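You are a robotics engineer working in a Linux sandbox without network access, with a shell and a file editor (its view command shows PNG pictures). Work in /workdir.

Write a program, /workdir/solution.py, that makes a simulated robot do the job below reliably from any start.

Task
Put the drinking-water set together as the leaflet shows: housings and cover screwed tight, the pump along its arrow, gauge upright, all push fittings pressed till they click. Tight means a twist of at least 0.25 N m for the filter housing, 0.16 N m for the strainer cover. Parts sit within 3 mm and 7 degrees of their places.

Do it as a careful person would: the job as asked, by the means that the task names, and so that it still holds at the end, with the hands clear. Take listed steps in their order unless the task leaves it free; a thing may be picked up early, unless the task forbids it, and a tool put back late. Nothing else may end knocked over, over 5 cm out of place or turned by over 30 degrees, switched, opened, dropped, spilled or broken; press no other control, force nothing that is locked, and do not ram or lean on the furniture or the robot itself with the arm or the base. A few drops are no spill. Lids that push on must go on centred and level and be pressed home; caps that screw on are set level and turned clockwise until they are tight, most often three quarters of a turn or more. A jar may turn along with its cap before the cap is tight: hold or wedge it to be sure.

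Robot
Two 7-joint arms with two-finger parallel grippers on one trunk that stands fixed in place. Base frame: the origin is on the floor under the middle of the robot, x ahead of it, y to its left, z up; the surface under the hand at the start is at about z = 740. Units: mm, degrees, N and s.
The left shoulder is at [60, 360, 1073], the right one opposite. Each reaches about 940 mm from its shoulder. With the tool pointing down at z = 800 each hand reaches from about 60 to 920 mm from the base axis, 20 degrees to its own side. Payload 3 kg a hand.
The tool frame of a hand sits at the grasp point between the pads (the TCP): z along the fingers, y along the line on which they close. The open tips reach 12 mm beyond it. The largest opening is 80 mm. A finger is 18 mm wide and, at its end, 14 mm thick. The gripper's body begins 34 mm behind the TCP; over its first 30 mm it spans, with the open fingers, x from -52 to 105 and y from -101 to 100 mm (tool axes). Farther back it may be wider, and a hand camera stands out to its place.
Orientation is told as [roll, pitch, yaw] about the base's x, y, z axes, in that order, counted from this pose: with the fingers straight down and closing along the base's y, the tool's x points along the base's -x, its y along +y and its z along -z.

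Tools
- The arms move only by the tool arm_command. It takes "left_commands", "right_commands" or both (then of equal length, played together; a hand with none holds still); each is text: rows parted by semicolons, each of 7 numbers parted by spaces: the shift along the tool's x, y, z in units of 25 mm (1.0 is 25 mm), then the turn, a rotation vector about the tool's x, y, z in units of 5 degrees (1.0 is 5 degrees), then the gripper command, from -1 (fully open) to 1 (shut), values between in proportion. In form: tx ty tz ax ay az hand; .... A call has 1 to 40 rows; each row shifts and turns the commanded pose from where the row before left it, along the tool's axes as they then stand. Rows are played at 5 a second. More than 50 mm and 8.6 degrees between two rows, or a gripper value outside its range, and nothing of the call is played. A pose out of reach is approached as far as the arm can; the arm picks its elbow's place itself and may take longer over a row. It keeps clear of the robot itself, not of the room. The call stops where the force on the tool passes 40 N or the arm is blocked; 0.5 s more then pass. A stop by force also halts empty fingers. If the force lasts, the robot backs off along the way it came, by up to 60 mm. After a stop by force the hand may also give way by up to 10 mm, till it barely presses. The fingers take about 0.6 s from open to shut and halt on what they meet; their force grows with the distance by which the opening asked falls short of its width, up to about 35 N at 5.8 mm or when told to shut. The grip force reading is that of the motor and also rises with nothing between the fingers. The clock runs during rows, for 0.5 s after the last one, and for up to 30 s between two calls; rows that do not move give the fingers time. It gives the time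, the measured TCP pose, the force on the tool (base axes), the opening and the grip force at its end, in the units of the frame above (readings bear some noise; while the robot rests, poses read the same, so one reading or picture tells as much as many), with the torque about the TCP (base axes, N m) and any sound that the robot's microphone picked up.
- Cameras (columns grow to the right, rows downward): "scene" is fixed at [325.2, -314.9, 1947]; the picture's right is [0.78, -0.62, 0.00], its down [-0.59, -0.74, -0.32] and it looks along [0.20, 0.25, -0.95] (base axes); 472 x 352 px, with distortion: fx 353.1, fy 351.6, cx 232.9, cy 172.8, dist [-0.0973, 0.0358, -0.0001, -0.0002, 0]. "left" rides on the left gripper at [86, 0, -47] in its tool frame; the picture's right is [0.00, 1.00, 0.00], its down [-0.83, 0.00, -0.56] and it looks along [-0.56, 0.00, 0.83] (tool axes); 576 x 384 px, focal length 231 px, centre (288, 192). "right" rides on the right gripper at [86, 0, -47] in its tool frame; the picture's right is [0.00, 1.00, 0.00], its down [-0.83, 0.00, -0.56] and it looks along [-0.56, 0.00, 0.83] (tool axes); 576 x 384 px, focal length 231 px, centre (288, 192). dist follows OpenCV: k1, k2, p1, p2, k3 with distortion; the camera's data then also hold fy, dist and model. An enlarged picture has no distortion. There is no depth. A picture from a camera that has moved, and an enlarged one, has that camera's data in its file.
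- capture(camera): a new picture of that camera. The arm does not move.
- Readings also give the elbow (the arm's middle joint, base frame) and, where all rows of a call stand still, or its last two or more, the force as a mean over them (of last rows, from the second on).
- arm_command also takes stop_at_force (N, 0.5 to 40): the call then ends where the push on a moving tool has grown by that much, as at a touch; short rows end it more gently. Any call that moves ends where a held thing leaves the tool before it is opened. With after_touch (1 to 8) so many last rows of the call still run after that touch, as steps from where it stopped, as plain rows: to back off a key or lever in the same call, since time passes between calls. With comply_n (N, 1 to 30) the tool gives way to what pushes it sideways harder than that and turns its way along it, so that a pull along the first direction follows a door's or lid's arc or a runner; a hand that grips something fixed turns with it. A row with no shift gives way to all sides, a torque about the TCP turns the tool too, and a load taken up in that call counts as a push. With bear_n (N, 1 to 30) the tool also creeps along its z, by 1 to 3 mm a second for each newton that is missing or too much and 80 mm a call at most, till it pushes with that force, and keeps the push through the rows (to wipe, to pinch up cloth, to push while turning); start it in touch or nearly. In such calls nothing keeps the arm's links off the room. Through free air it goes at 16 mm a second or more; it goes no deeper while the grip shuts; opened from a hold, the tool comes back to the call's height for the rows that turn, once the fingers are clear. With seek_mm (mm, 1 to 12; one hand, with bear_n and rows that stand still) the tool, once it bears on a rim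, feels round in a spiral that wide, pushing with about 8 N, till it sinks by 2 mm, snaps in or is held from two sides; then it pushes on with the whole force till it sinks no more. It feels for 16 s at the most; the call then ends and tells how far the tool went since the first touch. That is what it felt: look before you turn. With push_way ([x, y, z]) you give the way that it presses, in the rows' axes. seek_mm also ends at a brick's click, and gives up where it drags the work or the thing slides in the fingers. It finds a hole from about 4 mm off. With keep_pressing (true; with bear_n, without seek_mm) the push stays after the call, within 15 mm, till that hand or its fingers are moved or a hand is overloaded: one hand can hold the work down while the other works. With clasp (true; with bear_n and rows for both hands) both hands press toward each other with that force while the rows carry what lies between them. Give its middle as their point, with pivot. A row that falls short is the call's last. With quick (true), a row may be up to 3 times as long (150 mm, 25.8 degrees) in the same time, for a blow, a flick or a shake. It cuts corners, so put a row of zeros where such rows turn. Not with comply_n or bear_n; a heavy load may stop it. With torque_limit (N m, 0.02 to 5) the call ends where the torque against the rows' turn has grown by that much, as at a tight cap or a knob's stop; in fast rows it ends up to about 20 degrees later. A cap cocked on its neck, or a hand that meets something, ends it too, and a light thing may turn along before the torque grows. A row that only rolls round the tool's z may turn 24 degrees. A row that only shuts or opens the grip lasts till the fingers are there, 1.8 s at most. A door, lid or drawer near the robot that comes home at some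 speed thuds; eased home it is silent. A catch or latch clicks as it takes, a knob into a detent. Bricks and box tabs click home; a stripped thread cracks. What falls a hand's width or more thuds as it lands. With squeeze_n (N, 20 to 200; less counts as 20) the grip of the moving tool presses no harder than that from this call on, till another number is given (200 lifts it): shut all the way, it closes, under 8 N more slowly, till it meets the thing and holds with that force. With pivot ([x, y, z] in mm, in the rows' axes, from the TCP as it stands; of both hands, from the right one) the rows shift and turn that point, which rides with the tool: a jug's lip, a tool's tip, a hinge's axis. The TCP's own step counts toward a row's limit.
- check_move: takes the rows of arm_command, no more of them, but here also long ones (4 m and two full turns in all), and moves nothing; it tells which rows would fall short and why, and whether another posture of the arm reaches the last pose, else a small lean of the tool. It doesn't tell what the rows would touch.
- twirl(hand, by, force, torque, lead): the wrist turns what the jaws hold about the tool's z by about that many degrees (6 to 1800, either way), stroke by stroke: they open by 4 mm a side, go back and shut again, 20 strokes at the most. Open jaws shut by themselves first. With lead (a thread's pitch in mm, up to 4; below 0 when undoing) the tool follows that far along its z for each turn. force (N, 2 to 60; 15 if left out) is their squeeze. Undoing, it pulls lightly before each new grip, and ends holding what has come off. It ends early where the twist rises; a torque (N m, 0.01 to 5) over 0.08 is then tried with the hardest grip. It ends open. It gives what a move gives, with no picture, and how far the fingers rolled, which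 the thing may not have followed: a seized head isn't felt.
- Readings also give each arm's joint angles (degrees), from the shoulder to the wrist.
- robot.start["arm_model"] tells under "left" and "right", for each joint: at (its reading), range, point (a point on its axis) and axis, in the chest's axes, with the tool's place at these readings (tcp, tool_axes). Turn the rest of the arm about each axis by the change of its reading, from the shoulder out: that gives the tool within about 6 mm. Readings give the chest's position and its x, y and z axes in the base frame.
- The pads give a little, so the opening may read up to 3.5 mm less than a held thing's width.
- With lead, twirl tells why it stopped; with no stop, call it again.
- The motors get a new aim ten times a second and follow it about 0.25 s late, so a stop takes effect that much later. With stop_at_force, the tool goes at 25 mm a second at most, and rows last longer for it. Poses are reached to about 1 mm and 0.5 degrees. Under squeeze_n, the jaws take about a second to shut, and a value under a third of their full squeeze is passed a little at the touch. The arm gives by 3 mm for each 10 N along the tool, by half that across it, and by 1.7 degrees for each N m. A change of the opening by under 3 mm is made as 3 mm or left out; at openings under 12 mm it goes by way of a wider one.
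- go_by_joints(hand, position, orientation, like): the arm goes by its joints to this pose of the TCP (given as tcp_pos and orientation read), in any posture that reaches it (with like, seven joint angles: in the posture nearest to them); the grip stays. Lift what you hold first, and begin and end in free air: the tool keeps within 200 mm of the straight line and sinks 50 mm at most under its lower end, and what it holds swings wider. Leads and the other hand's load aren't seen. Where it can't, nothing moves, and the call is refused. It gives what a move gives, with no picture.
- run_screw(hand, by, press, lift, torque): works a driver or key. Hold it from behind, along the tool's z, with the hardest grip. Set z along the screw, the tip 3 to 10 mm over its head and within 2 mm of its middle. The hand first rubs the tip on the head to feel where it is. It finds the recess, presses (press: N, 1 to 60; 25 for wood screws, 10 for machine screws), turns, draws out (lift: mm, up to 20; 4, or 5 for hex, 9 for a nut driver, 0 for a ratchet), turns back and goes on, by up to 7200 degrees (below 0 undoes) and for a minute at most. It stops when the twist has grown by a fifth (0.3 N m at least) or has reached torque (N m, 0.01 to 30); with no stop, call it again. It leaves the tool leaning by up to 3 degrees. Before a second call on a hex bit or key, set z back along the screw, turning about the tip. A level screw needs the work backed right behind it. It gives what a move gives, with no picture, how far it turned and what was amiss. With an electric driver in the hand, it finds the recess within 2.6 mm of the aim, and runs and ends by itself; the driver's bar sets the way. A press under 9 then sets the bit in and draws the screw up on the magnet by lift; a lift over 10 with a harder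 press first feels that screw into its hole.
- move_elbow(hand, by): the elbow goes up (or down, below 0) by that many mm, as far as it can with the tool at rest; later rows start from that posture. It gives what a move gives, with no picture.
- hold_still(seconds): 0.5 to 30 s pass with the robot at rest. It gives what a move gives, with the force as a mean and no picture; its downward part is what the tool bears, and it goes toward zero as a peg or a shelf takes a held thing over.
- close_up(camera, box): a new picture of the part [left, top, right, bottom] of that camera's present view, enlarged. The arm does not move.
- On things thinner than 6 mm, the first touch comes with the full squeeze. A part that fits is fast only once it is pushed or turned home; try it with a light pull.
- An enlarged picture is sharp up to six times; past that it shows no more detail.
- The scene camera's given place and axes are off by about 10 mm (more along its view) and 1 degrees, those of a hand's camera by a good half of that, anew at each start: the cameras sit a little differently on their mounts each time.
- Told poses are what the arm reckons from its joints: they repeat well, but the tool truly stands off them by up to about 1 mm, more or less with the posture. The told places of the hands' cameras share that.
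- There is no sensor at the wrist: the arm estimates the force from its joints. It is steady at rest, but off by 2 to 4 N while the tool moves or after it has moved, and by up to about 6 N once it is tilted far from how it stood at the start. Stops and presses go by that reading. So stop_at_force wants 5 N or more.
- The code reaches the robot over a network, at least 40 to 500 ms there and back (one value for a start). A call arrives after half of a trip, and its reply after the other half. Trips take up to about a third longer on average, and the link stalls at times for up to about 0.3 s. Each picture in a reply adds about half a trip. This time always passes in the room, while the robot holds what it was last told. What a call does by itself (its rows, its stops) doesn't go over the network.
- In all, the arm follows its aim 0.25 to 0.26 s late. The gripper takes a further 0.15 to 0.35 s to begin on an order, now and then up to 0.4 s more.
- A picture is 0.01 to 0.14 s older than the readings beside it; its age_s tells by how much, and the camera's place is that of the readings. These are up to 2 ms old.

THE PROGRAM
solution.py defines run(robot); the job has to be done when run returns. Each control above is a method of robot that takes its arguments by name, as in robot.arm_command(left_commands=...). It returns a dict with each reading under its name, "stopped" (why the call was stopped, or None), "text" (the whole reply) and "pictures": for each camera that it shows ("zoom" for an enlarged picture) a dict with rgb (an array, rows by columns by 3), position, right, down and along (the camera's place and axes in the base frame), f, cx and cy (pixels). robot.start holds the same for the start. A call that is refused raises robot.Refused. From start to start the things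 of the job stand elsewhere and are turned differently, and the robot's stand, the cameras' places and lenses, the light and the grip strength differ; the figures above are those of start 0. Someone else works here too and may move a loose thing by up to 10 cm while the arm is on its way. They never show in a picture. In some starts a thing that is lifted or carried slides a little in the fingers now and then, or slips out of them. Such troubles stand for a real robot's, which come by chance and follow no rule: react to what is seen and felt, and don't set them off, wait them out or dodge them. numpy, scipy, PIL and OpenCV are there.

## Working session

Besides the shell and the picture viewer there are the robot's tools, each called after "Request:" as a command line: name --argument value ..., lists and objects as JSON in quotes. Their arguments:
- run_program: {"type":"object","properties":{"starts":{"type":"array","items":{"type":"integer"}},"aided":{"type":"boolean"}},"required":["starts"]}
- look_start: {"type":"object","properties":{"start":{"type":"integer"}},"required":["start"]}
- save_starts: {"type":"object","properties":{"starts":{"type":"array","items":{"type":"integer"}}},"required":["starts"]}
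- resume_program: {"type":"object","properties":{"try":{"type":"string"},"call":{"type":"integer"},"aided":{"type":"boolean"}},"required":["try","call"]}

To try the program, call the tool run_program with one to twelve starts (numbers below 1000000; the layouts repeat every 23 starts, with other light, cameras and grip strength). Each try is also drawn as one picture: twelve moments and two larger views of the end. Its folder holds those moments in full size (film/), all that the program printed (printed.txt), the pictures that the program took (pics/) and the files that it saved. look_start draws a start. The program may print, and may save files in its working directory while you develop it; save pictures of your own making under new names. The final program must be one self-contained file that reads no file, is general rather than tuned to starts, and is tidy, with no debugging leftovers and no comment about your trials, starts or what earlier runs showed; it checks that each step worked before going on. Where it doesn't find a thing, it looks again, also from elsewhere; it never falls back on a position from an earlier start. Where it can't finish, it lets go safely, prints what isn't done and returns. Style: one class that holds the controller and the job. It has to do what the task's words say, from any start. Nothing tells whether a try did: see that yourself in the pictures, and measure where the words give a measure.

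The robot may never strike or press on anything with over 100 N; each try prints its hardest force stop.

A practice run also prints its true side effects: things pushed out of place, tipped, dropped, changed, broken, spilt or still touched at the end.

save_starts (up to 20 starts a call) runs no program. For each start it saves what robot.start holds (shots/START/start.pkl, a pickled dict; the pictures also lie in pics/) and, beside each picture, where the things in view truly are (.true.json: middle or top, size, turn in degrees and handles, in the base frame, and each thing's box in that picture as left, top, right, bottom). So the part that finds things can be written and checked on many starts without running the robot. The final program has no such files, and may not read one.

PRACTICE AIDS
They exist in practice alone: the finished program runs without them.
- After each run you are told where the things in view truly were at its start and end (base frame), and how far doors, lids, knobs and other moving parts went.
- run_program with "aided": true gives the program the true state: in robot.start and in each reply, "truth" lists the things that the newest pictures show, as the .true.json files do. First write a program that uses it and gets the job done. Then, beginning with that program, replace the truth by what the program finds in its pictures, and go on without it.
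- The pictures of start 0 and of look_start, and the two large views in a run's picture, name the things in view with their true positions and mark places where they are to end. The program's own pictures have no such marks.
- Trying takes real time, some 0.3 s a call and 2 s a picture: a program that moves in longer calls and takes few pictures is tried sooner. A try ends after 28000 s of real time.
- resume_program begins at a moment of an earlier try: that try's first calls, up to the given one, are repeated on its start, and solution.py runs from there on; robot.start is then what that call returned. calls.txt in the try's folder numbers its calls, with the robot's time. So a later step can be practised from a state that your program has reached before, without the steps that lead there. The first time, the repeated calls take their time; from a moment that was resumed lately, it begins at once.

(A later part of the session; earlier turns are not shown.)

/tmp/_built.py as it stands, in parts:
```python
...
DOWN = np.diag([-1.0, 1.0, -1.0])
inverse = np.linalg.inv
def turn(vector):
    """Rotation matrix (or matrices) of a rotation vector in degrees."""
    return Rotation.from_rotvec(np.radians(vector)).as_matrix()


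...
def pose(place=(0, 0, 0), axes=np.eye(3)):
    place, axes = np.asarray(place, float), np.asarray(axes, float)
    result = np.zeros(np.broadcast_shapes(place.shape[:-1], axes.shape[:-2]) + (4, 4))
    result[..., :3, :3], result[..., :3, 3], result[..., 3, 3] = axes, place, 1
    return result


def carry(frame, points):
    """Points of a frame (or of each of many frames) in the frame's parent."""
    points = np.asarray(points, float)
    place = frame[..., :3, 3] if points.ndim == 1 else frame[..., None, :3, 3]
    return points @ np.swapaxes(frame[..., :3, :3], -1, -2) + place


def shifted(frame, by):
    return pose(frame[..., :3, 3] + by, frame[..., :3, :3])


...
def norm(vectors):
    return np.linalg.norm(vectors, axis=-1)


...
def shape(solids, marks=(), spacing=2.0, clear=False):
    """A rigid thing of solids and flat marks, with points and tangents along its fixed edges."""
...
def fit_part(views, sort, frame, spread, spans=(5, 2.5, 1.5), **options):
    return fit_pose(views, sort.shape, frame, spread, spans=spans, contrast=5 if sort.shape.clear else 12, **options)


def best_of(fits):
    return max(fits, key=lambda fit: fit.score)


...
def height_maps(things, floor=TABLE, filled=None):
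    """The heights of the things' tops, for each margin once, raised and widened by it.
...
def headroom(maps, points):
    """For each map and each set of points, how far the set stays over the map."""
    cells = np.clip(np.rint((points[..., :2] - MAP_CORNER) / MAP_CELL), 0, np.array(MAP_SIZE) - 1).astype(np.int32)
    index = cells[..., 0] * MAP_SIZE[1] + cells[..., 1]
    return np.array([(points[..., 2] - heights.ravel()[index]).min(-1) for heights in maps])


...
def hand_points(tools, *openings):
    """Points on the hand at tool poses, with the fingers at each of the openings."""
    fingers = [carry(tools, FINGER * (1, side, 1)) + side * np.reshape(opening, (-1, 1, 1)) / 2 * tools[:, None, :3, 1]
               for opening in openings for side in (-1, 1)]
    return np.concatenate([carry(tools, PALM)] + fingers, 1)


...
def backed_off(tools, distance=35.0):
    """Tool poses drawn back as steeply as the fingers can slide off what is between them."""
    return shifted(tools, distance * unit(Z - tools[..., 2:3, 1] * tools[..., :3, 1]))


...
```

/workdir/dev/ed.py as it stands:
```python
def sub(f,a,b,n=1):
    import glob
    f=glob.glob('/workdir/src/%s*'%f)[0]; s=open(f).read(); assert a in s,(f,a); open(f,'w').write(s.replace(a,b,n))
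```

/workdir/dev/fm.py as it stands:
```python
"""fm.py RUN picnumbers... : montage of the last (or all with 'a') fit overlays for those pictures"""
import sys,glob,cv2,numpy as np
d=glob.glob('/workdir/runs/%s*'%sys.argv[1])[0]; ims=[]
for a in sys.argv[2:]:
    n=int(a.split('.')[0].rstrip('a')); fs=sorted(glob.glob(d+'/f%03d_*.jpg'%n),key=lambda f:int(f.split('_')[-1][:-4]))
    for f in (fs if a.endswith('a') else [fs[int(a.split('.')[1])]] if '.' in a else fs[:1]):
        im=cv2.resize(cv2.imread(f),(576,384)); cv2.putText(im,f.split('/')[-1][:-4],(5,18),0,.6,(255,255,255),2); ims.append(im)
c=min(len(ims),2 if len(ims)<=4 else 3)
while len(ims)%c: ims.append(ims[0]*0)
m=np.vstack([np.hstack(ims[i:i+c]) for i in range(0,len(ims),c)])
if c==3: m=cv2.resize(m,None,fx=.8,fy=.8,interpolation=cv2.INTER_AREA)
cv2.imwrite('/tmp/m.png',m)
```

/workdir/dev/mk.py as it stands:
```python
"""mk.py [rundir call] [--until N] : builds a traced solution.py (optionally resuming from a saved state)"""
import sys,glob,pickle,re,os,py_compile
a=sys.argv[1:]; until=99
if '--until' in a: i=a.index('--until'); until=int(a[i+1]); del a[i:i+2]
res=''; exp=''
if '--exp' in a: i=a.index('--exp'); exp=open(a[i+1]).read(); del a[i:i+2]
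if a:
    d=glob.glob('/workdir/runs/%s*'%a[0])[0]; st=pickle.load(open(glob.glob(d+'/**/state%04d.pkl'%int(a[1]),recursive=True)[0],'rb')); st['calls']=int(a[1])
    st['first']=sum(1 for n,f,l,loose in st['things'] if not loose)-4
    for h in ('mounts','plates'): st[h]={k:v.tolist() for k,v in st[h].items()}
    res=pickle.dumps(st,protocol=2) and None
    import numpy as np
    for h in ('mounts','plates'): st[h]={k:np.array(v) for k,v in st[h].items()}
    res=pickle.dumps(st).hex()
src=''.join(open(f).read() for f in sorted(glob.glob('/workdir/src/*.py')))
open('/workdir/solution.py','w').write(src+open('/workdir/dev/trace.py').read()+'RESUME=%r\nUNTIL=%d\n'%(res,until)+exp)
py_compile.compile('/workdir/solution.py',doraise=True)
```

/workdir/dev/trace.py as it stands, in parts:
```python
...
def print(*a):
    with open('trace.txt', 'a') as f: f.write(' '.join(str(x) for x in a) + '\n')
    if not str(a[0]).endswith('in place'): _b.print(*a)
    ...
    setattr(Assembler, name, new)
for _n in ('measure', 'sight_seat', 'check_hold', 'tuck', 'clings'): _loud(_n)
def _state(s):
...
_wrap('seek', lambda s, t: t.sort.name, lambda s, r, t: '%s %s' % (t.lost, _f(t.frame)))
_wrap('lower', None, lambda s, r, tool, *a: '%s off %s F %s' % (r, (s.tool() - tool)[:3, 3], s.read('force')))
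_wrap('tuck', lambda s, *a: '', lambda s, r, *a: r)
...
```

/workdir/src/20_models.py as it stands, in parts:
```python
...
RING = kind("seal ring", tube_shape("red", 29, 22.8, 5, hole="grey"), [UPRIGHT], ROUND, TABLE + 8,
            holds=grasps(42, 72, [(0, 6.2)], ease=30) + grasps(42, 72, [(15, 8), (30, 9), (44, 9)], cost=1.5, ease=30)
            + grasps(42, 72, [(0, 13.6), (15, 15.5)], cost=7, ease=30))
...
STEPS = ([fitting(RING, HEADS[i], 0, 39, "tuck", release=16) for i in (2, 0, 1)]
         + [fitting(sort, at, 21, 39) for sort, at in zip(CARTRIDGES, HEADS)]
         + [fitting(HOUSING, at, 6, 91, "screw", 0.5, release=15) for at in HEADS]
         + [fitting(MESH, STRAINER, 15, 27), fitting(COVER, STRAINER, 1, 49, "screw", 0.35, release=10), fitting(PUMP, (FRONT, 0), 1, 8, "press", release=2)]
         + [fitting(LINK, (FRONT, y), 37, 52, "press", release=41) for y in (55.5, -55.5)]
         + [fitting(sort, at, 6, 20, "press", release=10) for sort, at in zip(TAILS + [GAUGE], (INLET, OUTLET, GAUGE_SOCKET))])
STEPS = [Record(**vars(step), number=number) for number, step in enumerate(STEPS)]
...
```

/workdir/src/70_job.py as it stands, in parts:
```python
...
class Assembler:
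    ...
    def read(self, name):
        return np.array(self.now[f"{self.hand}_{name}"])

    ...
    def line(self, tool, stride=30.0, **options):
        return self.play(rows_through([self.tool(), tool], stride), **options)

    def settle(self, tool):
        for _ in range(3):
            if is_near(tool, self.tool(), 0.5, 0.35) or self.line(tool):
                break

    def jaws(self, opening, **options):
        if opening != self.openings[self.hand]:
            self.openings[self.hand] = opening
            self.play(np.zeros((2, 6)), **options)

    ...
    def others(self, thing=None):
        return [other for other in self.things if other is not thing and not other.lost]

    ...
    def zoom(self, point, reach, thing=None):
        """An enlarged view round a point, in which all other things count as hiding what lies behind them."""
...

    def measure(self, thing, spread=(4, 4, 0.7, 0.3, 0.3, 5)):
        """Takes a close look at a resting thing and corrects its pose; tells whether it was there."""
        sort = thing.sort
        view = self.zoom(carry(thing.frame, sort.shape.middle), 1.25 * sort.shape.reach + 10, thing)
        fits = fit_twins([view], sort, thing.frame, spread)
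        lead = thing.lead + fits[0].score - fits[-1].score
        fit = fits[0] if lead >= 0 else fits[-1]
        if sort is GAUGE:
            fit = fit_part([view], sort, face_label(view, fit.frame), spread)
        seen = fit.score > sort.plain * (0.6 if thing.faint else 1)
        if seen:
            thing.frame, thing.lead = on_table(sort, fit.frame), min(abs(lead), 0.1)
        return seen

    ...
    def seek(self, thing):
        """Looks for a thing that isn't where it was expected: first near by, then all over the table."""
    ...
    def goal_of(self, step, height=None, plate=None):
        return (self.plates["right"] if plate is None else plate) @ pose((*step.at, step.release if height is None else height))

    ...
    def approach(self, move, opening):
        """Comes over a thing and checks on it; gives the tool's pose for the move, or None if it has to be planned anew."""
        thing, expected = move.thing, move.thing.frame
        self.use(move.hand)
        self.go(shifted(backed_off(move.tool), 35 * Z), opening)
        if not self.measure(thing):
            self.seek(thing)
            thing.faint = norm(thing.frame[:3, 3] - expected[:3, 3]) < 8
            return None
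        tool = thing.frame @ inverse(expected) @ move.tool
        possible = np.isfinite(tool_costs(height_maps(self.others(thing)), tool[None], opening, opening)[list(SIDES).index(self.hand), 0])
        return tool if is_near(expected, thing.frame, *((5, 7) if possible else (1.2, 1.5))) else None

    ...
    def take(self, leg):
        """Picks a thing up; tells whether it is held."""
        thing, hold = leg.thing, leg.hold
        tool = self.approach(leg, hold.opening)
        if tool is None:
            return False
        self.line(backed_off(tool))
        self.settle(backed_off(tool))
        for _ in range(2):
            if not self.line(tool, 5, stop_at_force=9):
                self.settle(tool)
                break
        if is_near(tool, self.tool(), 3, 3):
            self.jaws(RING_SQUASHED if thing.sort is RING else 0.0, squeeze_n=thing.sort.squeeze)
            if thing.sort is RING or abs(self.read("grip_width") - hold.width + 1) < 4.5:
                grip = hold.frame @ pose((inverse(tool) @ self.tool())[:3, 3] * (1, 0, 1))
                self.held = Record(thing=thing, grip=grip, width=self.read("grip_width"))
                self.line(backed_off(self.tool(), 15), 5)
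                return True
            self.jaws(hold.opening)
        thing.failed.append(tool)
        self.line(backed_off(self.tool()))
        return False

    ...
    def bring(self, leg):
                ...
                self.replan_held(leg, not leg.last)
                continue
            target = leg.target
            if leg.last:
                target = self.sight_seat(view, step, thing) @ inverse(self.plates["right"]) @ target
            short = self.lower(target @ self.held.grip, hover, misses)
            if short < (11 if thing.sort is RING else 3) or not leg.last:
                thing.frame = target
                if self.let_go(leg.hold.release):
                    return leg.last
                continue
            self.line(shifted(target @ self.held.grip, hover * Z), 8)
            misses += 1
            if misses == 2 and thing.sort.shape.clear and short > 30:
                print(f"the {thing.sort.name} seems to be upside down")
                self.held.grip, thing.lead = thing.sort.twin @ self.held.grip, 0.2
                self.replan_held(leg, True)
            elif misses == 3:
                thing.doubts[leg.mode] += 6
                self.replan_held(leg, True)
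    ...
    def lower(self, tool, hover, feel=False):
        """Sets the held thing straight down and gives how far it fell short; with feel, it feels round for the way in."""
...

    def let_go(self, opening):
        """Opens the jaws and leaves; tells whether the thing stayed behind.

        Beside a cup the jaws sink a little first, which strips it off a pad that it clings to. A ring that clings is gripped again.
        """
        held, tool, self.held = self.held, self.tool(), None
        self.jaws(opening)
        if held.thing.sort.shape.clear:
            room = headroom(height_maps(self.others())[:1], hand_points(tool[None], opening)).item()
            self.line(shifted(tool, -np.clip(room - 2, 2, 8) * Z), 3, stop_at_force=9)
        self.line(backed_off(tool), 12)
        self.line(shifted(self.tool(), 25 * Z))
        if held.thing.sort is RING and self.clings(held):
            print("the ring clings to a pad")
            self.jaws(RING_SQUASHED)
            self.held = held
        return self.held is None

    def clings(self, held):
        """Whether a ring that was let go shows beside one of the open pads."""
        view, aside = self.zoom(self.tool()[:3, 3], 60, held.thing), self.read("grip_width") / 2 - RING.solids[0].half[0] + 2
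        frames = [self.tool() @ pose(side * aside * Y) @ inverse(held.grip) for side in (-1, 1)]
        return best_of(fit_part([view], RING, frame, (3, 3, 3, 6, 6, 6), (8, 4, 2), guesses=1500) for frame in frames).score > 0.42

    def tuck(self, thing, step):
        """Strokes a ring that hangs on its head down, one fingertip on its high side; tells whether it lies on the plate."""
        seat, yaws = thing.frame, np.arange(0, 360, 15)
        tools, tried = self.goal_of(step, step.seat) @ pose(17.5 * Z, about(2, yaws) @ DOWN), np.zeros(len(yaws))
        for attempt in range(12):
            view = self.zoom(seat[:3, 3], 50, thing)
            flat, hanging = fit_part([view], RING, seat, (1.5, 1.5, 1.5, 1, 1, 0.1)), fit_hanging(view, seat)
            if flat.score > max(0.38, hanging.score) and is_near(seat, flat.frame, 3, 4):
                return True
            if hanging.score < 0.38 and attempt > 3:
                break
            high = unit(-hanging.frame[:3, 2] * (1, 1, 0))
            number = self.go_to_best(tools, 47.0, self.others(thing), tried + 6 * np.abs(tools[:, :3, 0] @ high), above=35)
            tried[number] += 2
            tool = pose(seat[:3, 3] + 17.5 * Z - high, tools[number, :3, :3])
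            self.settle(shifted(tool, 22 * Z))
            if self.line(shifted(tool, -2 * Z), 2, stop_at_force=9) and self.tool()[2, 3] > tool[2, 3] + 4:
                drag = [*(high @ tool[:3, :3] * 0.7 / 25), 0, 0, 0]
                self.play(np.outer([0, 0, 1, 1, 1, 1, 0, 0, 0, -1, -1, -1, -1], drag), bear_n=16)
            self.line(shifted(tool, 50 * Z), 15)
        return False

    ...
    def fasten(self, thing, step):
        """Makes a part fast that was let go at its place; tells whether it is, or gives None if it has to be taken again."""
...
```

```bash
cd /workdir; cat runs/055_start39/trace.txt | cut -c1-200 | head -20; ls runs/055_start39; python3 dev/fm.py 055 1a 2a
```

```text
fit pic1  score 0.19 n190 [-2.2  1.4  2.6  0.9 -2.7  0.1]
fit pic1  score 0.39 n181 [ 0.8 -5.5  1.4 -3.4 -7.3  0. ]
False
> bring t=122 c=34 seal ring left 15h>15h mode 3 cost 3.6 last True from [655.5 355.2 747.4] ax[ -0.   0. 100.] yaw-21 to [ 712.8 -137.8  778.9] ax[  0.   0. 100.] yaw-15
  fit pic2  score 0.21 n204 [ 0.6 -0.3  0.5  0.1 -0.1  0.1]
  fit pic2  score 0.30 n203 [ 7.   0.1  1.7 -0.1  4.   0.2]
Traceback (most recent call last):
  File "solution.py", line 1957, in run
    if 'experiment' in globals(): s.survey(); experiment(s)
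                                              ~~~~~~~~~~^^^
  File "solution.py", line 1974, in experiment
    print(s.bring(leg)); print(s.fasten(th,st))
          ~~~~~~~^^^^^
  File "solution.py", line 1869, in new
    try: r = old(s, *a, **k)
             ~~~^^^^^^^^^^^^
  File "solution.py", line 1600, in bring
    raise RuntimeError(f"the {thing.sort.name} has slipped out")
RuntimeError: the seal ring has slipped out

calls.txt
f001_1.jpg
f001_2.jpg
f002_3.jpg
f002_4.jpg
film
film.png
pics
printed.txt
solution.py
trace.txt
```

View /tmp/m.png

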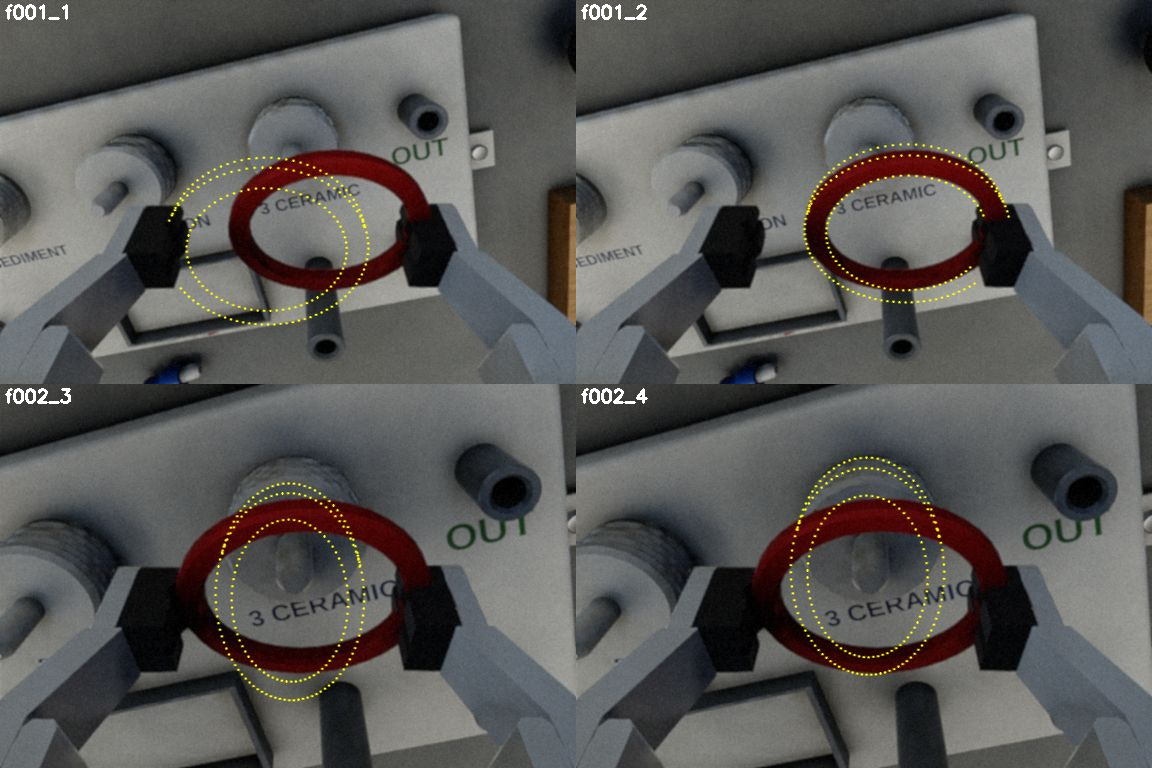

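```bash
cd /workdir && cat > /tmp/e5.py <<'EOF'
import sys; sys.path.insert(0,'/workdir/dev')
from ed import sub
sub('70','''                if self.let_go(leg.hold.release):
                    return leg.last
                continue
''','''                self.let_go(leg.hold.release)
                return leg.last
''')
s=open('/workdir/src/70_job.py').read()
old=s[s.index('    def let_go('):s.index('    def tuck(')]
sub('70',old,'''    def let_go(self, opening):
        """Opens the jaws and leaves. Beside a cup they sink a little first, which strips it off a pad that it clings to."""
        thing, tool, self.held = self.held.thing, self.tool(), None
        self.jaws(opening)
        if thing.sort.shape.clear:
            room = headroom(height_maps(self.others())[:1], hand_points(tool[None], opening)).item()
            self.line(shifted(tool, -np.clip(room - 2, 2, 8) * Z), 3, stop_at_force=9)
        self.line(backed_off(tool), 12)
        self.line(shifted(self.tool(), 25 * Z))

    def strip(self, thing):
        """Looks whether a ring clings to one of the open pads, and if so pulls it off against its head; tells whether it did."""
        tool, aside = self.tool(), self.read("grip_width") / 2 - 25
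        view = self.zoom(tool[:3, 3], 60, thing)
        guesses = [tool @ pose((0, side * aside, 7), turn(tilt * Y) @ DOWN) for side in (-1, 1) for tilt in range(-45, 46, 15)]
        fit = best_of(fit_part([view], RING, guess, (3, 3, 3, 6, 6, 0.1)) for guess in guesses)
        if fit.score < 0.45:
            return False
        print("the ring clings to a pad")
        grip, levelling = inverse(fit.frame) @ tool, turn(np.degrees(np.cross(fit.frame[:3, 2], Z)))
        self.lower(pose(thing.frame[:3, 3] + 14 * Z, levelling @ fit.frame[:3, :3]) @ grip, 33, feel=True)
        self.line(shifted(self.tool(), 12 * np.sign(inverse(grip)[1, 3]) * tool[:3, 1]), 2, stop_at_force=25)
        self.line(shifted(self.tool(), 60 * Z), 12)
        return True

''')
sub('70','''            if hanging.score < 0.38 and attempt > 3:
                break
''','''            if hanging.score < 0.38 and self.strip(thing):
                continue
            if hanging.score < 0.38 and attempt > 2:
                break
''')
EOF
python3 /tmp/e5.py; sed -i "s/'tuck', 'clings')/'tuck')/" dev/trace.py
cat > /tmp/exp1.py <<'EOF'

def experiment(s):
    s.hand='left'; s.openings['left']=66.
    th=min([t for t in s.things if t.sort is RING and t.loose],key=lambda t:abs(t.frame[0,3]-655)); st=STEPS[0]
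    th.frame=s.goal_of(st,16.)
    print(s.fasten(th,st))
EOF
python3 dev/mk.py 054_start39 32 --exp /tmp/exp1.py
```

```text
(no output)
```

Request:
resume_program --try "054_start39" --call 56

```text
start 39: the program ran to its end; ended at 142 s after 8 calls; force stops 0; side effects: wf seal1 is still touched; picture: runs/056_start39/film.png
truly, at the start (base frame, mm): seal ring middle [565.0, 355.0, 750.0], turned -90.0 degrees; white cartridge middle [541.0, 425.0, 775.0], turned -101.0 degrees; seal ring middle [655.0, 355.0, 750.0], turned -90.0 degrees; black cartridge middle [443.0, -27.0, 775.0], turned 78.0 degrees; seal ring middle [745.0, 355.0, 750.0], turned -90.0 degrees; orange cartridge middle [618.0, 190.0, 775.0], turned 137.0 degrees; strainer mesh middle [824.0, 418.0, 757.0], turned -65.0 degrees; filter housing middle [798.0, -320.0, 768.0], turned -67.0 degrees; filter housing middle [924.0, -421.0, 768.0], turned 76.0 degrees; filter housing middle [815.0, 272.0, 768.0], turned -19.0 degrees; strainer cover middle [489.0, 170.0, 760.0], turned -82.0 degrees; water pump middle [407.0, -158.0, 765.0], turned -90.0 degrees; link pipe middle [409.0, -374.0, 748.0], turned 103.0 degrees; blue hose tail middle [536.0, -2.0, 749.0], turned -170.0 degrees; link pipe middle [686.0, -395.0, 748.0], turned -18.0 degrees; green hose tail middle [509.0, -292.0, 749.0], turned 25.0 degrees
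truly, at the end (base frame, mm): seal ring middle [565.0, 355.0, 750.0], turned -90.0 degrees; white cartridge middle [541.0, 425.0, 775.0], turned -101.0 degrees; seal ring middle [711.0, -137.0, 781.0], turned 77.0 degrees; black cartridge middle [443.0, -27.0, 775.0], turned 78.0 degrees; seal ring middle [745.0, 355.0, 750.0], turned -90.0 degrees; orange cartridge middle [618.0, 190.0, 775.0], turned 137.0 degrees; strainer mesh middle [824.0, 418.0, 757.0], turned -65.0 degrees; filter housing middle [798.0, -320.0, 768.0], turned -67.0 degrees; filter housing middle [924.0, -421.0, 768.0], turned 76.0 degrees; filter housing middle [815.0, 272.0, 768.0], turned -19.0 degrees; strainer cover middle [489.0, 170.0, 760.0], turned -82.0 degrees; water pump middle [407.0, -158.0, 765.0], turned -90.0 degrees; link pipe middle [409.0, -374.0, 748.0], turned 103.0 degrees; blue hose tail middle [536.0, -2.0, 749.0], turned -170.0 degrees; link pipe middle [686.0, -395.0, 748.0], turned -18.0 degrees; green hose tail middle [509.0, -292.0, 749.0], turned 25.0 degrees
the ring clings to a pad
Traceback (most recent call last):
  File "solution.py", line 1959, in run
    if 'experiment' in globals(): s.survey(); experiment(s)
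                                              ~~~~~~~~~~^^^
  File "solution.py", line 1971, in experiment
    print(s.fasten(th,st))
          ~~~~~~~~^^^^^^^
  File "solution.py", line 1871, in new
    try: r = old(s, *a, **k)
             ~~~^^^^^^^^^^^^
  File "solution.py", line 1800, in fasten
    if getattr(self, step.finish)(thing, step) if step.finish else seen:
       ~~~~~~~~~~~~~~~~~~~~~~~~~~^^^^^^^^^^^^^
  File "solution.py", line 1871, in new
    try: r = old(s, *a, **k)
             ~~~^^^^^^^^^^^^
  File "solution.py", line 1908, in new
    try: return old(s, *a, **k)
                ~~~^^^^^^^^^^^^
  File "solution.py", line 1670, in tuck
    if hanging.score < 0.38 and self.strip(thing):
                                ~~~~~~~~~~^^^^^^^
  File "solution.py", line 1656, in strip
    self.lower(pose(thing.frame[:3, 3] + 14 * Z, levelling @ fit.frame[:3, :3]) @ grip, 33, feel=True)
    ~~~~~~~~~~^^^^^^^^^^^^^^^^^^^^^^^^^^^^^^^^^^^^^^^^^^^^^^^^^^^^^^^^^^^^^^^^^^^^^^^^^^^^^^^^^^^^^^^^
  File "solution.py", line 1873, in new
    if after: _p('<', name, after(s, r, *a, **k))
                            ~~~~~^^^^^^^^^^^^^^^
TypeError: <lambda>() got an unexpected keyword argument 'feel'

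cpu 1 calls 40
```

```bash
cd /workdir && cat runs/056_start39/trace.txt | cut -c1-220 | head -60; echo; sed -n '44,84p;292,400p' runs/054_start40/trace.txt | grep -v "fit pic\|match" | cut -c1-220
```

```text
  > tuck t=120 c=32 
    fit pic1  score 0.13 n170 [-1.9  0.5 -0.1 -0.  -0.1  0. ]
    hanging 0.19 high at 149
    fit pic2  score 0.16 n151 [-1.  -1.6  1.2 -0.8 -1.5  0. ]
    fit pic2  score 0.19 n183 [-1.3  1.6 -1.1 -0.7 -4.7 -0. ]
    fit pic2  score 0.20 n190 [-0.6 -0.   1.8  0.4  2.5 -0. ]
    fit pic2  score 0.18 n195 [ 1.4 -1.8  0.  -1.8 -3.5 -0. ]
    fit pic2  score 0.19 n196 [ 0.5 -2.3  1.7 -2.2  1.4 -0. ]
    fit pic2  score 0.22 n160 [-1.8  0.8  1.4  0.   0.1  0. ]
    fit pic2  score 0.16 n188 [ 1.  -1.9  0.5  1.  -6.6  0. ]
    fit pic2  score 0.26 n137 [-1.1 -2.9 -1.6  1.1 -0.  -0. ]
    fit pic2  score 0.30 n180 [-3.2 -1.3  2.4 -2.7 -5.4  0. ]
    fit pic2  score 0.38 n180 [-0.5 -3.2  0.5 -4.3 -1.7 -0. ]
    fit pic2  score 0.61 n183 [ 1.  -3.4 -1.5  1.5  2.   0. ]
    fit pic2  score 0.30 n180 [-0.8 -2.4 -2.5  0.4 -0.1  0. ]
    fit pic2  score 0.18 n161 [-1.6  0.1  1.5  1.8  2.1  0. ]
    fit pic2  score 0.24 n173 [ 1.  -2.7 -2.  -2.5 -6.5 -0. ]
the ring clings to a pad
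      . arm_command {'bear_n': 8, 'seek_mm': 4, 'push_way': [-0.04013179253255973, -0.020925548567583593, 0.9989752552717553]} c=39 t=139.8 tcp [ 711.7 -125.1  795. ] F [ 0.3 -0.2  0.6] w 65.9 heard None rolled None STOP
      . arm_command {'stop_at_force': 7} c=40 t=141.8 tcp [ 711.4 -125.8  786.3] F [ 6.4 -5.7 -1.6] w 66.6 heard None rolled None STOP the force on the tool changed by as much as was 
Traceback (most recent call last):
  File "solution.py", line 1959, in run
    if 'experiment' in globals(): s.survey(); experiment(s)
                                              ~~~~~~~~~~^^^
  File "solution.py", line 1971, in experiment
    print(s.fasten(th,st))
          ~~~~~~~~^^^^^^^
  File "solution.py", line 1871, in new
    try: r = old(s, *a, **k)
             ~~~^^^^^^^^^^^^
  File "solution.py", line 1800, in fasten
    if getattr(self, step.finish)(thing, step) if step.finish else seen:
       ~~~~~~~~~~~~~~~~~~~~~~~~~~^^^^^^^^^^^^^
  File "solution.py", line 1871, in new
    try: r = old(s, *a, **k)
             ~~~^^^^^^^^^^^^
  File "solution.py", line 1908, in new
    try: return old(s, *a, **k)
                ~~~^^^^^^^^^^^^
  File "solution.py", line 1670, in tuck
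    if hanging.score < 0.38 and self.strip(thing):
                                ~~~~~~~~~~^^^^^^^
  File "solution.py", line 1656, in strip
    self.lower(pose(thing.frame[:3, 3] + 14 * Z, levelling @ fit.frame[:3, :3]) @ grip, 33, feel=True)
    ~~~~~~~~~~^^^^^^^^^^^^^^^^^^^^^^^^^^^^^^^^^^^^^^^^^^^^^^^^^^^^^^^^^^^^^^^^^^^^^^^^^^^^^^^^^^^^^^^^
  File "solution.py", line 1873, in new
    if after: _p('<', name, after(s, r, *a, **k))
                            ~~~~~^^^^^^^^^^^^^^^
TypeError: <lambda>() got an unexpected keyword argument 'feel'

cpu 1 calls 40

    filter housing [ 840.6 -665.2  768.5] ax[-78.  62.  -1.] yaw-39
    filter housing [ 993.8 -371.5  770.9] ax[-72. -69.  -1.] yaw44
    strainer cover [755.8 388.4 760. ] ax[-83. -56.  -0.] yaw34
> mount t=86 c=37 0 seal ring
  > bring t=86 c=37 seal ring right 30h>30h mode 18 cost 4.0 last True from [556.7 267.9 748.1] ax[ -0.   0. 100.] yaw25 to [ 711.1 -237.5  779.6] ax[  0.   0. 100.] yaw90
      > seek t=108 c=41 seal ring
looking for the seal ring
        > look_round t=108 c=41 [556.7 267.9 740. ]
      < seek False [550.  267.7 748.6] ax[ -0.  -0. 100.] yaw10
    < take False [550.  267.7 748.6] ax[ -0.  -0. 100.] yaw10 w 79.9
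  < bring False
  > bring t=121 c=49 seal ring right 30h>30h mode 18 cost 4.8 last True from [550.  267.7 748.6] ax[ -0.  -0. 100.] yaw10 to [ 711.1 -237.5  779.6] ax[  0.   0. 100.] yaw90
      . arm_command {'squeeze_n': 200} c=63 t=141.7 tcp [549.1 267.4 756.3] F [ 1.1 -1.4  1.3] w 35.3 heard None rolled None STOP None
    < take True [549.  267.9 747. ] ax[ -0.  -0. 100.] yaw10 w 35.3
    < lower True off [-0.3 -0.2 -1.9] F [ 0.8 -4.  -1.2]
  < bring True
    > tuck t=160 c=75 
      hanging 0.62 high at 82
      . arm_command {'stop_at_force': 9} c=83 t=168.9 tcp [ 711.6 -239.7  799.4] F [ 0.5 -1.2 -0.8] w 46.6 heard None rolled None STOP the force on the tool changed by as much as was 
      . arm_command {'bear_n': 16} c=84 t=170.5 tcp [ 712.6 -238.3  793.6] F [-0.5 -1.6  0.8] w 46.6 heard None rolled None STOP the force on the tool passed its limit at 40 N (
      hanging 0.65 high at 150
      . arm_command {'stop_at_force': 9} c=93 t=181.4 tcp [ 711.9 -239.9  793. ] F [ 1.  -1.  -0.6] w 46.8 heard None rolled None STOP the force on the tool changed by as much as was 
      . arm_command {'bear_n': 16} c=94 t=184.6 tcp [ 712.  -239.6  780.4] F [-8.8 -3.2 17.8] w 46.6 heard None rolled None STOP None
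      hanging 0.45 high at 54
    < tuck True
  < fasten True [-0.  -1.4 -0.1]
< mount True
seal ring: in place
> mount t=186 c=96 1 seal ring
  > bring t=186 c=96 seal ring left 0>0 mode 0 cost 2.7 last True from [736.  251.8 747.9] ax[  0.   0. 100.] yaw6 to [710.9 -61.5 779.5] ax[  0.   0. 100.] yaw-90
> mount t=855 c=464 10 strainer cover
  > bring t=855 c=464 strainer cover left 48h>42l mode 4 cost 3.3 last True from [755.8 388.4 760. ] ax[-83. -56.  -0.] yaw34 to [623.9 -12.6 773.7] ax[  0.   0. 100.] yaw-90
    < take False [711.9 363.9 760.1] ax[93. 38. -0.] yaw-72 w 62.3
  < bring False
  > bring t=863 c=468 strainer cover left 0>0 mode 8 cost 7.3 last False from [711.9 363.9 760.1] ax[93. 38. -0.] yaw-72 to [476.  194.2 760. ] ax[ 50. -87.   0.] yaw-60
    < take False [718.1 365.1 760.5] ax[94. 34.  0.] yaw30 w 62.3
  < bring False
  > bring t=872 c=472 strainer cover left 0>0 mode 8 cost 7.3 last False from [718.1 365.1 760.5] ax[94. 34.  0.] yaw30 to [476.  194.2 760. ] ax[ 50. -87.   0.] yaw-60
    < take False [726.6 368.1 760.6] ax[98. 21.  0.] yaw18 w 62.3
  < bring False
  > bring t=876 c=474 strainer cover left 0>0 mode 8 cost 7.3 last False from [726.6 368.1 760.6] ax[98. 21.  0.] yaw18 to [476.  194.2 760. ] ax[ 50. -87.   0.] yaw-60
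      . arm_command {'stop_at_force': 9} c=481 t=885.9 tcp [754.2 373.3 784.5] F [-0.8 -0.9  0.2] w 62.3 heard None rolled None STOP the force on the tool changed by as much as was 
      . arm_command {'stop_at_force': 9} c=482 t=887.4 tcp [753.6 372.1 773.8] F [-1.1 -0.8  1.2] w 62.3 heard None rolled None STOP the force on the tool changed by as much as was 
    < take False [726.1 367.4 760.7] ax[98. 18.  0.] yaw19 w 62.3
  < bring False
  > bring t=888 c=483 strainer cover left 0>0 mode 9 cost 7.5 last False from [726.1 367.4 760.7] ax[98. 18.  0.] yaw19 to [546.  105.8 760. ] ax[50. 87.  0.] yaw60
    < take False [732.8 366.5 760.6] ax[98. 19.  0.] yaw19 w 62.3
  < bring False
  > bring t=897 c=486 strainer cover left 0>0 mode 9 cost 7.5 last False from [732.8 366.5 760.6] ax[98. 19.  0.] yaw19 to [546.  105.8 760. ] ax[50. 87.  0.] yaw60
      . arm_command {'squeeze_n': 200} c=497 t=912.0 tcp [763.3 372.  761.2] F [-0.5 -2.1  1.3] w 0.0 heard None rolled None STOP None
    < take False [735.7 365.6 761. ] ax[97. 23.  0.] yaw23 w 62.5
  < bring False
  > bring t=915 c=499 strainer cover left 25h>25h mode 17 cost 9.9 last False from [735.7 365.6 761. ] ax[97. 23.  0.] yaw23 to [626.  105.8 760. ] ax[50. 87.  0.] yaw66
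      > seek t=922 c=503 strainer cover
looking for the strainer cover
        > look_round t=922 c=503 [735.7 365.6 740. ]
      < seek False [735.2 371.2 761.6] ax[-66.  75.   0.] yaw131
    < take False [735.2 371.2 761.6] ax[-66.  75.   0.] yaw131 w 79.9
  < bring False
  > bring t=932 c=509 strainer cover left 48h>42l mode 4 cost 2.4 last True from [735.2 371.2 761.6] ax[-66.  75.   0.] yaw131 to [623.9 -12.6 773.7] ax[  0.   0. 100.] yaw-90
      . arm_command {'squeeze_n': 200} c=521 t=947.6 tcp [707.4 403.5 761.1] F [-0.8 -0.1  1.8] w 39.6 heard None rolled None STOP None
    < take True [735.  371.9 760.9] ax[-66.  75.   0.] yaw131 w 39.6
      . arm_command {'stop_at_force': 7} c=532 t=965.4 tcp [624.6 -12.8 816.2] F [ 0.5 -2.5  3.2] w 39.6 heard None rolled None STOP the force on the tool changed by as much as was 
    < lower True off [-0.3  0.1  0.3] F [ 0.5 -2.5  3.2]
  < bring True
    > screw t=970 c=536 
      . twirl {'by': 60.0, 'force': 15, 'torque': 0.35, 'lead': 3.0} c=545 t=988.3 tcp [624.7 -13.2 820.5] F [-0.7 -0.7  1.8] w 59.9 heard None rolled 60.0 STOP None
```

```bash
cd /workdir && cat runs/056_start39/calls.txt | tail -9; sed -n '292,400p' runs/054_start40/trace.txt | grep "fit pic\|take" | awk '/fit pic/{s=s" "$4} /take/{print s, $3; s=""}' | head -12; python3 - <<'EOF'
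import re,glob
# best measure score per approach for clear things, with outcome
rows=[]
for f in glob.glob('/workdir/runs/0[45][1469]_*/trace.txt'):
    L=open(f).read().split('\n'); cur=None
    for l in L:
        if '> bring' in l: cur=dict(name=' '.join(l.split()[4:6]),sc=[],f=f.split('/')[3],pic=None)
        elif cur is not None and 'fit pic' in l and 'plate' not in l:
            p=l.split()[1]
            if cur['pic'] in (None,p): cur['pic']=p; cur['sc'].append(float(l.split()[3]))
        elif cur is not None and '> seek' in l: cur['seek']=1
        elif cur is not None and '< take' in l:
            rows.append((cur['name'],max(cur['sc'] or [0]),l.split()[2],cur.get('seek',0),cur['f'],cur['pic'])); cur=None
import collections
d=collections.defaultdict(list)
for r in rows: d[r[0].replace('white ','').replace('black ','').replace('orange ','').split(' left')[0].split(' right')[0]].append(r)
for k,v in d.items():
    print(k,'TRUE',sorted(r[1] for r in v if r[2]=='True')[:14]); print('    FALSE',sorted((r[1],r[3]) for r in v if r[2]!='True' and r[1]<0.5))
EOF
```

```text
56 120.3 s arm_command
57 120.5 s close_up
58 121.1 s close_up
59 123.0 s arm_command
60 123.8 s arm_command
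61 124.8 s arm_command
62 127.1 s arm_command
63 139.8 s arm_command
64 141.8 s arm_command
 0.20 0.19 0.18 0.20 0.21 0.21 0.18 0.22 False
 0.21 0.21 0.22 0.21 0.21 0.21 0.23 0.23 False
 0.23 0.22 0.26 0.22 0.25 0.21 0.29 0.27 False
 0.31 0.29 0.27 0.28 0.27 0.28 0.29 0.26 False
 0.20 0.18 0.24 0.20 0.22 0.20 0.23 0.20 False
 0.24 0.22 0.24 0.20 0.20 0.22 0.22 0.21 False
 0.12 0.11 0.12 0.11 0.12 0.11 0.12 0.12 False
 0.48 0.48 0.48 0.35 0.33 0.37 0.34 0.36 True
seal ring TRUE [0.79, 0.8, 0.8, 0.8, 0.81, 0.81, 0.81, 0.81, 0.81, 0.82, 0.82, 0.82, 0.82, 0.82]
    FALSE [(0.22, 1), (0.44, 0), (0.45, 0), (0.45, 0)]
cartridge TRUE [0.66, 0.69, 0.7, 0.71, 0.72, 0.72, 0.78, 0.79, 0.79, 0.79, 0.8, 0.8, 0.81, 0.81]
    FALSE []
filter housing TRUE [0.35, 0.36, 0.37, 0.38, 0.39, 0.4, 0.4, 0.4, 0.4, 0.4, 0.4, 0.41, 0.41, 0.41]
    FALSE [(0.16, 1), (0.16, 1), (0.26, 0), (0.33, 0), (0.34, 0), (0.35, 0), (0.35, 0), (0.35, 0), (0.35, 0), (0.36, 0), (0.37, 0), (0.39, 0), (0.41, 0), (0.42, 0), (0.43, 0), (0.44, 0), (0.45, 0), (0.46, 0)]
strainer mesh TRUE [0.6, 0.68, 0.69, 0.7, 0.7, 0.71, 0.72, 0.72, 0.73, 0.73, 0.74, 0.74, 0.74, 0.76]
    FALSE []
strainer cover TRUE [0.28, 0.39, 0.43, 0.47, 0.48, 0.48, 0.48, 0.49, 0.49, 0.51, 0.51, 0.52, 0.52, 0.53]
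    FALSE [(0.12, 1), (0.22, 0), (0.23, 0), (0.24, 0), (0.24, 0), (0.29, 0), (0.31, 0), (0.46, 0)]
pump TRUE [0.38, 0.52, 0.53, 0.54, 0.56, 0.56, 0.57, 0.58, 0.58, 0.58, 0.59, 0.59, 0.6, 0.6]
    FALSE [(0.04, 1), (0.06, 1)]
link pipe TRUE [0.43, 0.62, 0.65, 0.67, 0.68, 0.69, 0.69, 0.69, 0.69, 0.69, 0.69, 0.69, 0.69, 0.7]
    FALSE [(0.09, 1)]
blue hose TRUE [0.33, 0.57, 0.59, 0.62, 0.65, 0.65, 0.66, 0.68, 0.68, 0.68, 0.69, 0.7, 0.7, 0.72]
    FALSE [(0.07, 1), (0.13, 1), (0.33, 0)]
green hose TRUE [0.57, 0.62, 0.67, 0.67, 0.7, 0.71, 0.71, 0.71, 0.71, 0.72, 0.72, 0.72, 0.72, 0.74]
    FALSE [(0.04, 1), (0.08, 1), (0.23, 1)]
gauge TRUE [0.39, 0.73, 0.75, 0.76, 0.77, 0.78, 0.78, 0.79, 0.8, 0.8, 0.81, 0.81, 0.83, 0.83]
    FALSE [(0.08, 1)]
```

```bash
cd /workdir && python3 - <<'EOF'
import sys; sys.path.insert(0,'/workdir/dev')
from ed import sub
p='/workdir/dev/trace.py'; s=open(p).read()
s=s.replace("lambda s, r, tool, *a: '%s off %s F %s' % (r, ","lambda s, r, tool, *a, **k: '%s off %s F %s' % (r < 3, ")
open(p,'w').write(s)
sub('70','''    def measure(self, thing, spread=(4, 4, 0.7, 0.3, 0.3, 5)):
        """Takes a close look at a resting thing and corrects its pose; tells whether it was there."""''','''    def measure(self, thing, spread, strictness=1.0):
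        """Takes a close look at a resting thing and corrects its pose; tells whether it was there."""''')
sub('70','''fit.score > sort.plain * (0.6 if thing.faint else 1)''','''fit.score > sort.plain * strictness''')
sub('70','''        if not self.measure(thing):
            self.seek(thing)
            thing.faint = norm(thing.frame[:3, 3] - expected[:3, 3]) < 8
            return None
''','''        if not self.measure(thing, (4, 4, 0.7, 0.3, 0.3, 5), 0.6 if thing.faint else 1.4):
            self.seek(thing)
            thing.faint = norm(carry(thing.frame, thing.sort.shape.middle) - carry(expected, thing.sort.shape.middle)) < 8
            return None
''')
sub('70','''        self.line(backed_off(tool))
        self.settle(backed_off(tool))
''','''        thing.faint = False
        self.line(backed_off(tool))
        self.settle(backed_off(tool))
''')
EOF
python3 dev/mk.py 054_start39 32 --exp /tmp/exp1.py; sed -n '356,425p' runs/054_start23/trace.txt | grep -v "fit pic" | cut -c1-220; sed -n '533,541p' runs/054_start40/trace.txt | cut -c1-330
```

```text
      . arm_command {'squeeze_n': 200} c=557 t=1059.2 tcp [ 714.8 -420.5  791.1] F [-0.2  0.5 -1.2] w 73.8 heard None rolled None STOP None
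    < take True [ 715.  -421.4  740.4] ax[ -0.   1. 100.] yaw-56 w 73.8
    . go_by_joints {} c=560 t=1063.8 tcp [ 664.8 -126.2  967. ] F [ 0.1  4.7 -2.3] w 23.7 heard thud rolled None STOP the held thing left the tool; the commanded pose
the arm was stopped: stopped (right hand): the held thing left the tool; the commanded pose is now the measured one
  > seek t=1065 c=561 pump
looking for the pump
    > look_round t=1065 c=561 [ 667.5 -134.6  740. ]
    match pump 0.27 0.28 False [ 748.4 -285.1  762.4] ax[ 32. -93. -16.] yaw109
    > look_round t=1072 c=566 [ 748.4 -285.1  762.4]
    match pump 0.56 0.38 True [ 760.4 -329.8  763.1] ax[-26.  95. -15.] yaw105
  < seek False [ 760.4 -329.8  763.1] ax[-26.  95. -15.] yaw105
  > shove t=1081 c=570 pump right 0 open 0 by [ 26.7 -96.4   0. ]
    > seek t=1106 c=578 pump
looking for the pump
      > look_round t=1106 c=578 [ 787.1 -426.2  740. ]
      match pump 0.83 0.54 True [ 786.3 -421.3  762.8] ax[-28.  94. -17.] yaw107
    < seek False [ 786.3 -421.3  762.8] ax[-28.  94. -17.] yaw107
  < shove [ 786.3 -421.3  762.8] ax[-28.  94. -17.] yaw107
  > bring t=1114 c=584 pump right 52h>48l mode 67 cost 11.4 last False from [ 786.3 -421.3  762.8] ax[-28.  94. -17.] yaw107 to [ 740. -330.  740.] ax[ -0.  -0. 100.] yaw-90
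      . arm_command {'squeeze_n': 200} c=593 t=1131.5 tcp [ 769.5 -371.3  760.9] F [-0.5  0.3 -2.5] w 73.6 heard None rolled None STOP None
    < take True [ 786.6 -420.7  762.4] ax[-31.  94. -17.] yaw109 w 73.6
    > replan_held t=1142 c=599 grip off [-9.2 -0.4  4.1] [-0.9  9.4 -1.5]
    < replan_held False
      . arm_command {'stop_at_force': 7} c=607 t=1155.8 tcp [ 741.4 -327.7  797. ] F [-0.9  1.6 -0.5] w 73.6 heard None rolled None STOP the force on the tool changed by as much as was 
    < lower True off [0.8 0.1 1.4] F [-0.9  1.6 -0.5]
  < bring False
  > bring t=1159 c=610 pump right 15h>15h mode 58 cost 1.3 last True from [ 740. -330.  740.] ax[ -0.   0. 100.] yaw-90 to [625.1 -49.9 765.8] ax[  0.   0. 100.] yaw-0
    < take False [ 741.5 -323.5  740.2] ax[  0.   0. 100.] yaw-88 w 80.0
  < bring False
  > bring t=1162 c=612 pump right 15h>15h mode 58 cost 1.3 last True from [ 741.5 -323.5  740.2] ax[  0.   0. 100.] yaw-88 to [625.1 -49.9 765.8] ax[  0.   0. 100.] yaw-0
      . arm_command {'squeeze_n': 200} c=623 t=1173.3 tcp [ 741.3 -322.8  791.9] F [ 0.2 -1.1 -0.6] w 73.8 heard None rolled None STOP None
    < take True [ 741.3 -323.5  740.3] ax[  0.   1. 100.] yaw-88 w 73.8
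    > replan_held t=1181 c=628 grip off [-0.3 -0.1  6.2] [ 1.1  1.2 -0.6]
    < replan_held True
    fit pic89  score 0.55 n246 [ 0.4  0.2 -0.5  0.3 -0.1 -0. ]
    > press t=1502 c=843 
      fit pic90 plate score 0.68 n88 [ 0.1 -0.8 -0.5  0.  -0.   0. ]
      . arm_command {'stop_at_force': 6} c=852 t=1512.7 tcp [ 711.4 -301.6  829.7] F [ 0.6 -1.3 -0.9] w 0.0 heard None rolled None STOP the force on the tool changed by as much as was 
      . arm_command {'bear_n': 16, 'push_way': [-0.0, -0.0, 1.0]} c=853 t=1514.8 tcp [ 713.3 -301.4  829.3] F [-2.  -2.5 15.9] w 0.0 heard None rolled None STOP None
      . arm_command {'bear_n': 24, 'push_way': [0.0017453283658983082, -0.0069812496648967584, 0.9999741076557993]} c=854 t=1515.8 tcp [ 713.5 -301.7  828.6] F [ 0.5 -2.  -1.1] w 0.0 heard snap rolled None STOP the force on the tool passed its limit at 40 N (
    < press True
  < fasten True [ 0.6 -0.9  1.8]
< mount True
```

Request:
resume_program --try "054_start39" --call 56

```text
start 39: the program ran to its end; ended at 396 s after 113 calls; force stops 1, the hardest at 48 N; side effects: wf seal1 is still touched; picture: runs/057_start39/film.png
truly, at the start (base frame, mm): seal ring middle [565.0, 355.0, 750.0], turned -90.0 degrees; white cartridge middle [541.0, 425.0, 775.0], turned -101.0 degrees; seal ring middle [655.0, 355.0, 750.0], turned -90.0 degrees; black cartridge middle [443.0, -27.0, 775.0], turned 78.0 degrees; seal ring middle [745.0, 355.0, 750.0], turned -90.0 degrees; orange cartridge middle [618.0, 190.0, 775.0], turned 137.0 degrees; strainer mesh middle [824.0, 418.0, 757.0], turned -65.0 degrees; filter housing middle [798.0, -320.0, 768.0], turned -67.0 degrees; filter housing middle [924.0, -421.0, 768.0], turned 76.0 degrees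; filter housing middle [815.0, 272.0, 768.0], turned -19.0 degrees; strainer cover middle [489.0, 170.0, 760.0], turned -82.0 degrees; water pump middle [407.0, -158.0, 765.0], turned -90.0 degrees; link pipe middle [409.0, -374.0, 748.0], turned 103.0 degrees; blue hose tail middle [536.0, -2.0, 749.0], turned -170.0 degrees; link pipe middle [686.0, -395.0, 748.0], turned -18.0 degrees; green hose tail middle [509.0, -292.0, 749.0], turned 25.0 degrees
truly, at the end (base frame, mm): seal ring middle [565.0, 355.0, 750.0], turned -90.0 degrees; white cartridge middle [541.0, 425.0, 775.0], turned -101.0 degrees; seal ring middle [696.0, -47.0, 975.0], turned 139.0 degrees; black cartridge middle [443.0, -27.0, 775.0], turned 78.0 degrees; seal ring middle [745.0, 355.0, 750.0], turned -90.0 degrees; orange cartridge middle [618.0, 190.0, 775.0], turned 137.0 degrees; strainer mesh middle [824.0, 418.0, 757.0], turned -65.0 degrees; filter housing middle [798.0, -320.0, 768.0], turned -67.0 degrees; filter housing middle [924.0, -421.0, 768.0], turned 76.0 degrees; filter housing middle [815.0, 272.0, 768.0], turned -19.0 degrees; strainer cover middle [489.0, 170.0, 760.0], turned -82.0 degrees; water pump middle [407.0, -158.0, 765.0], turned -90.0 degrees; link pipe middle [409.0, -374.0, 748.0], turned 103.0 degrees; blue hose tail middle [536.0, -2.0, 749.0], turned -170.0 degrees; link pipe middle [686.0, -395.0, 748.0], turned -18.0 degrees; green hose tail middle [509.0, -292.0, 749.0], turned 25.0 degrees
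the ring clings to a pad
the ring clings to a pad
the ring clings to a pad
the ring clings to a pad
the ring clings to a pad
the ring clings to a pad
the ring clings to a pad
looking for the seal ring
False
cpu 11 calls 145
```

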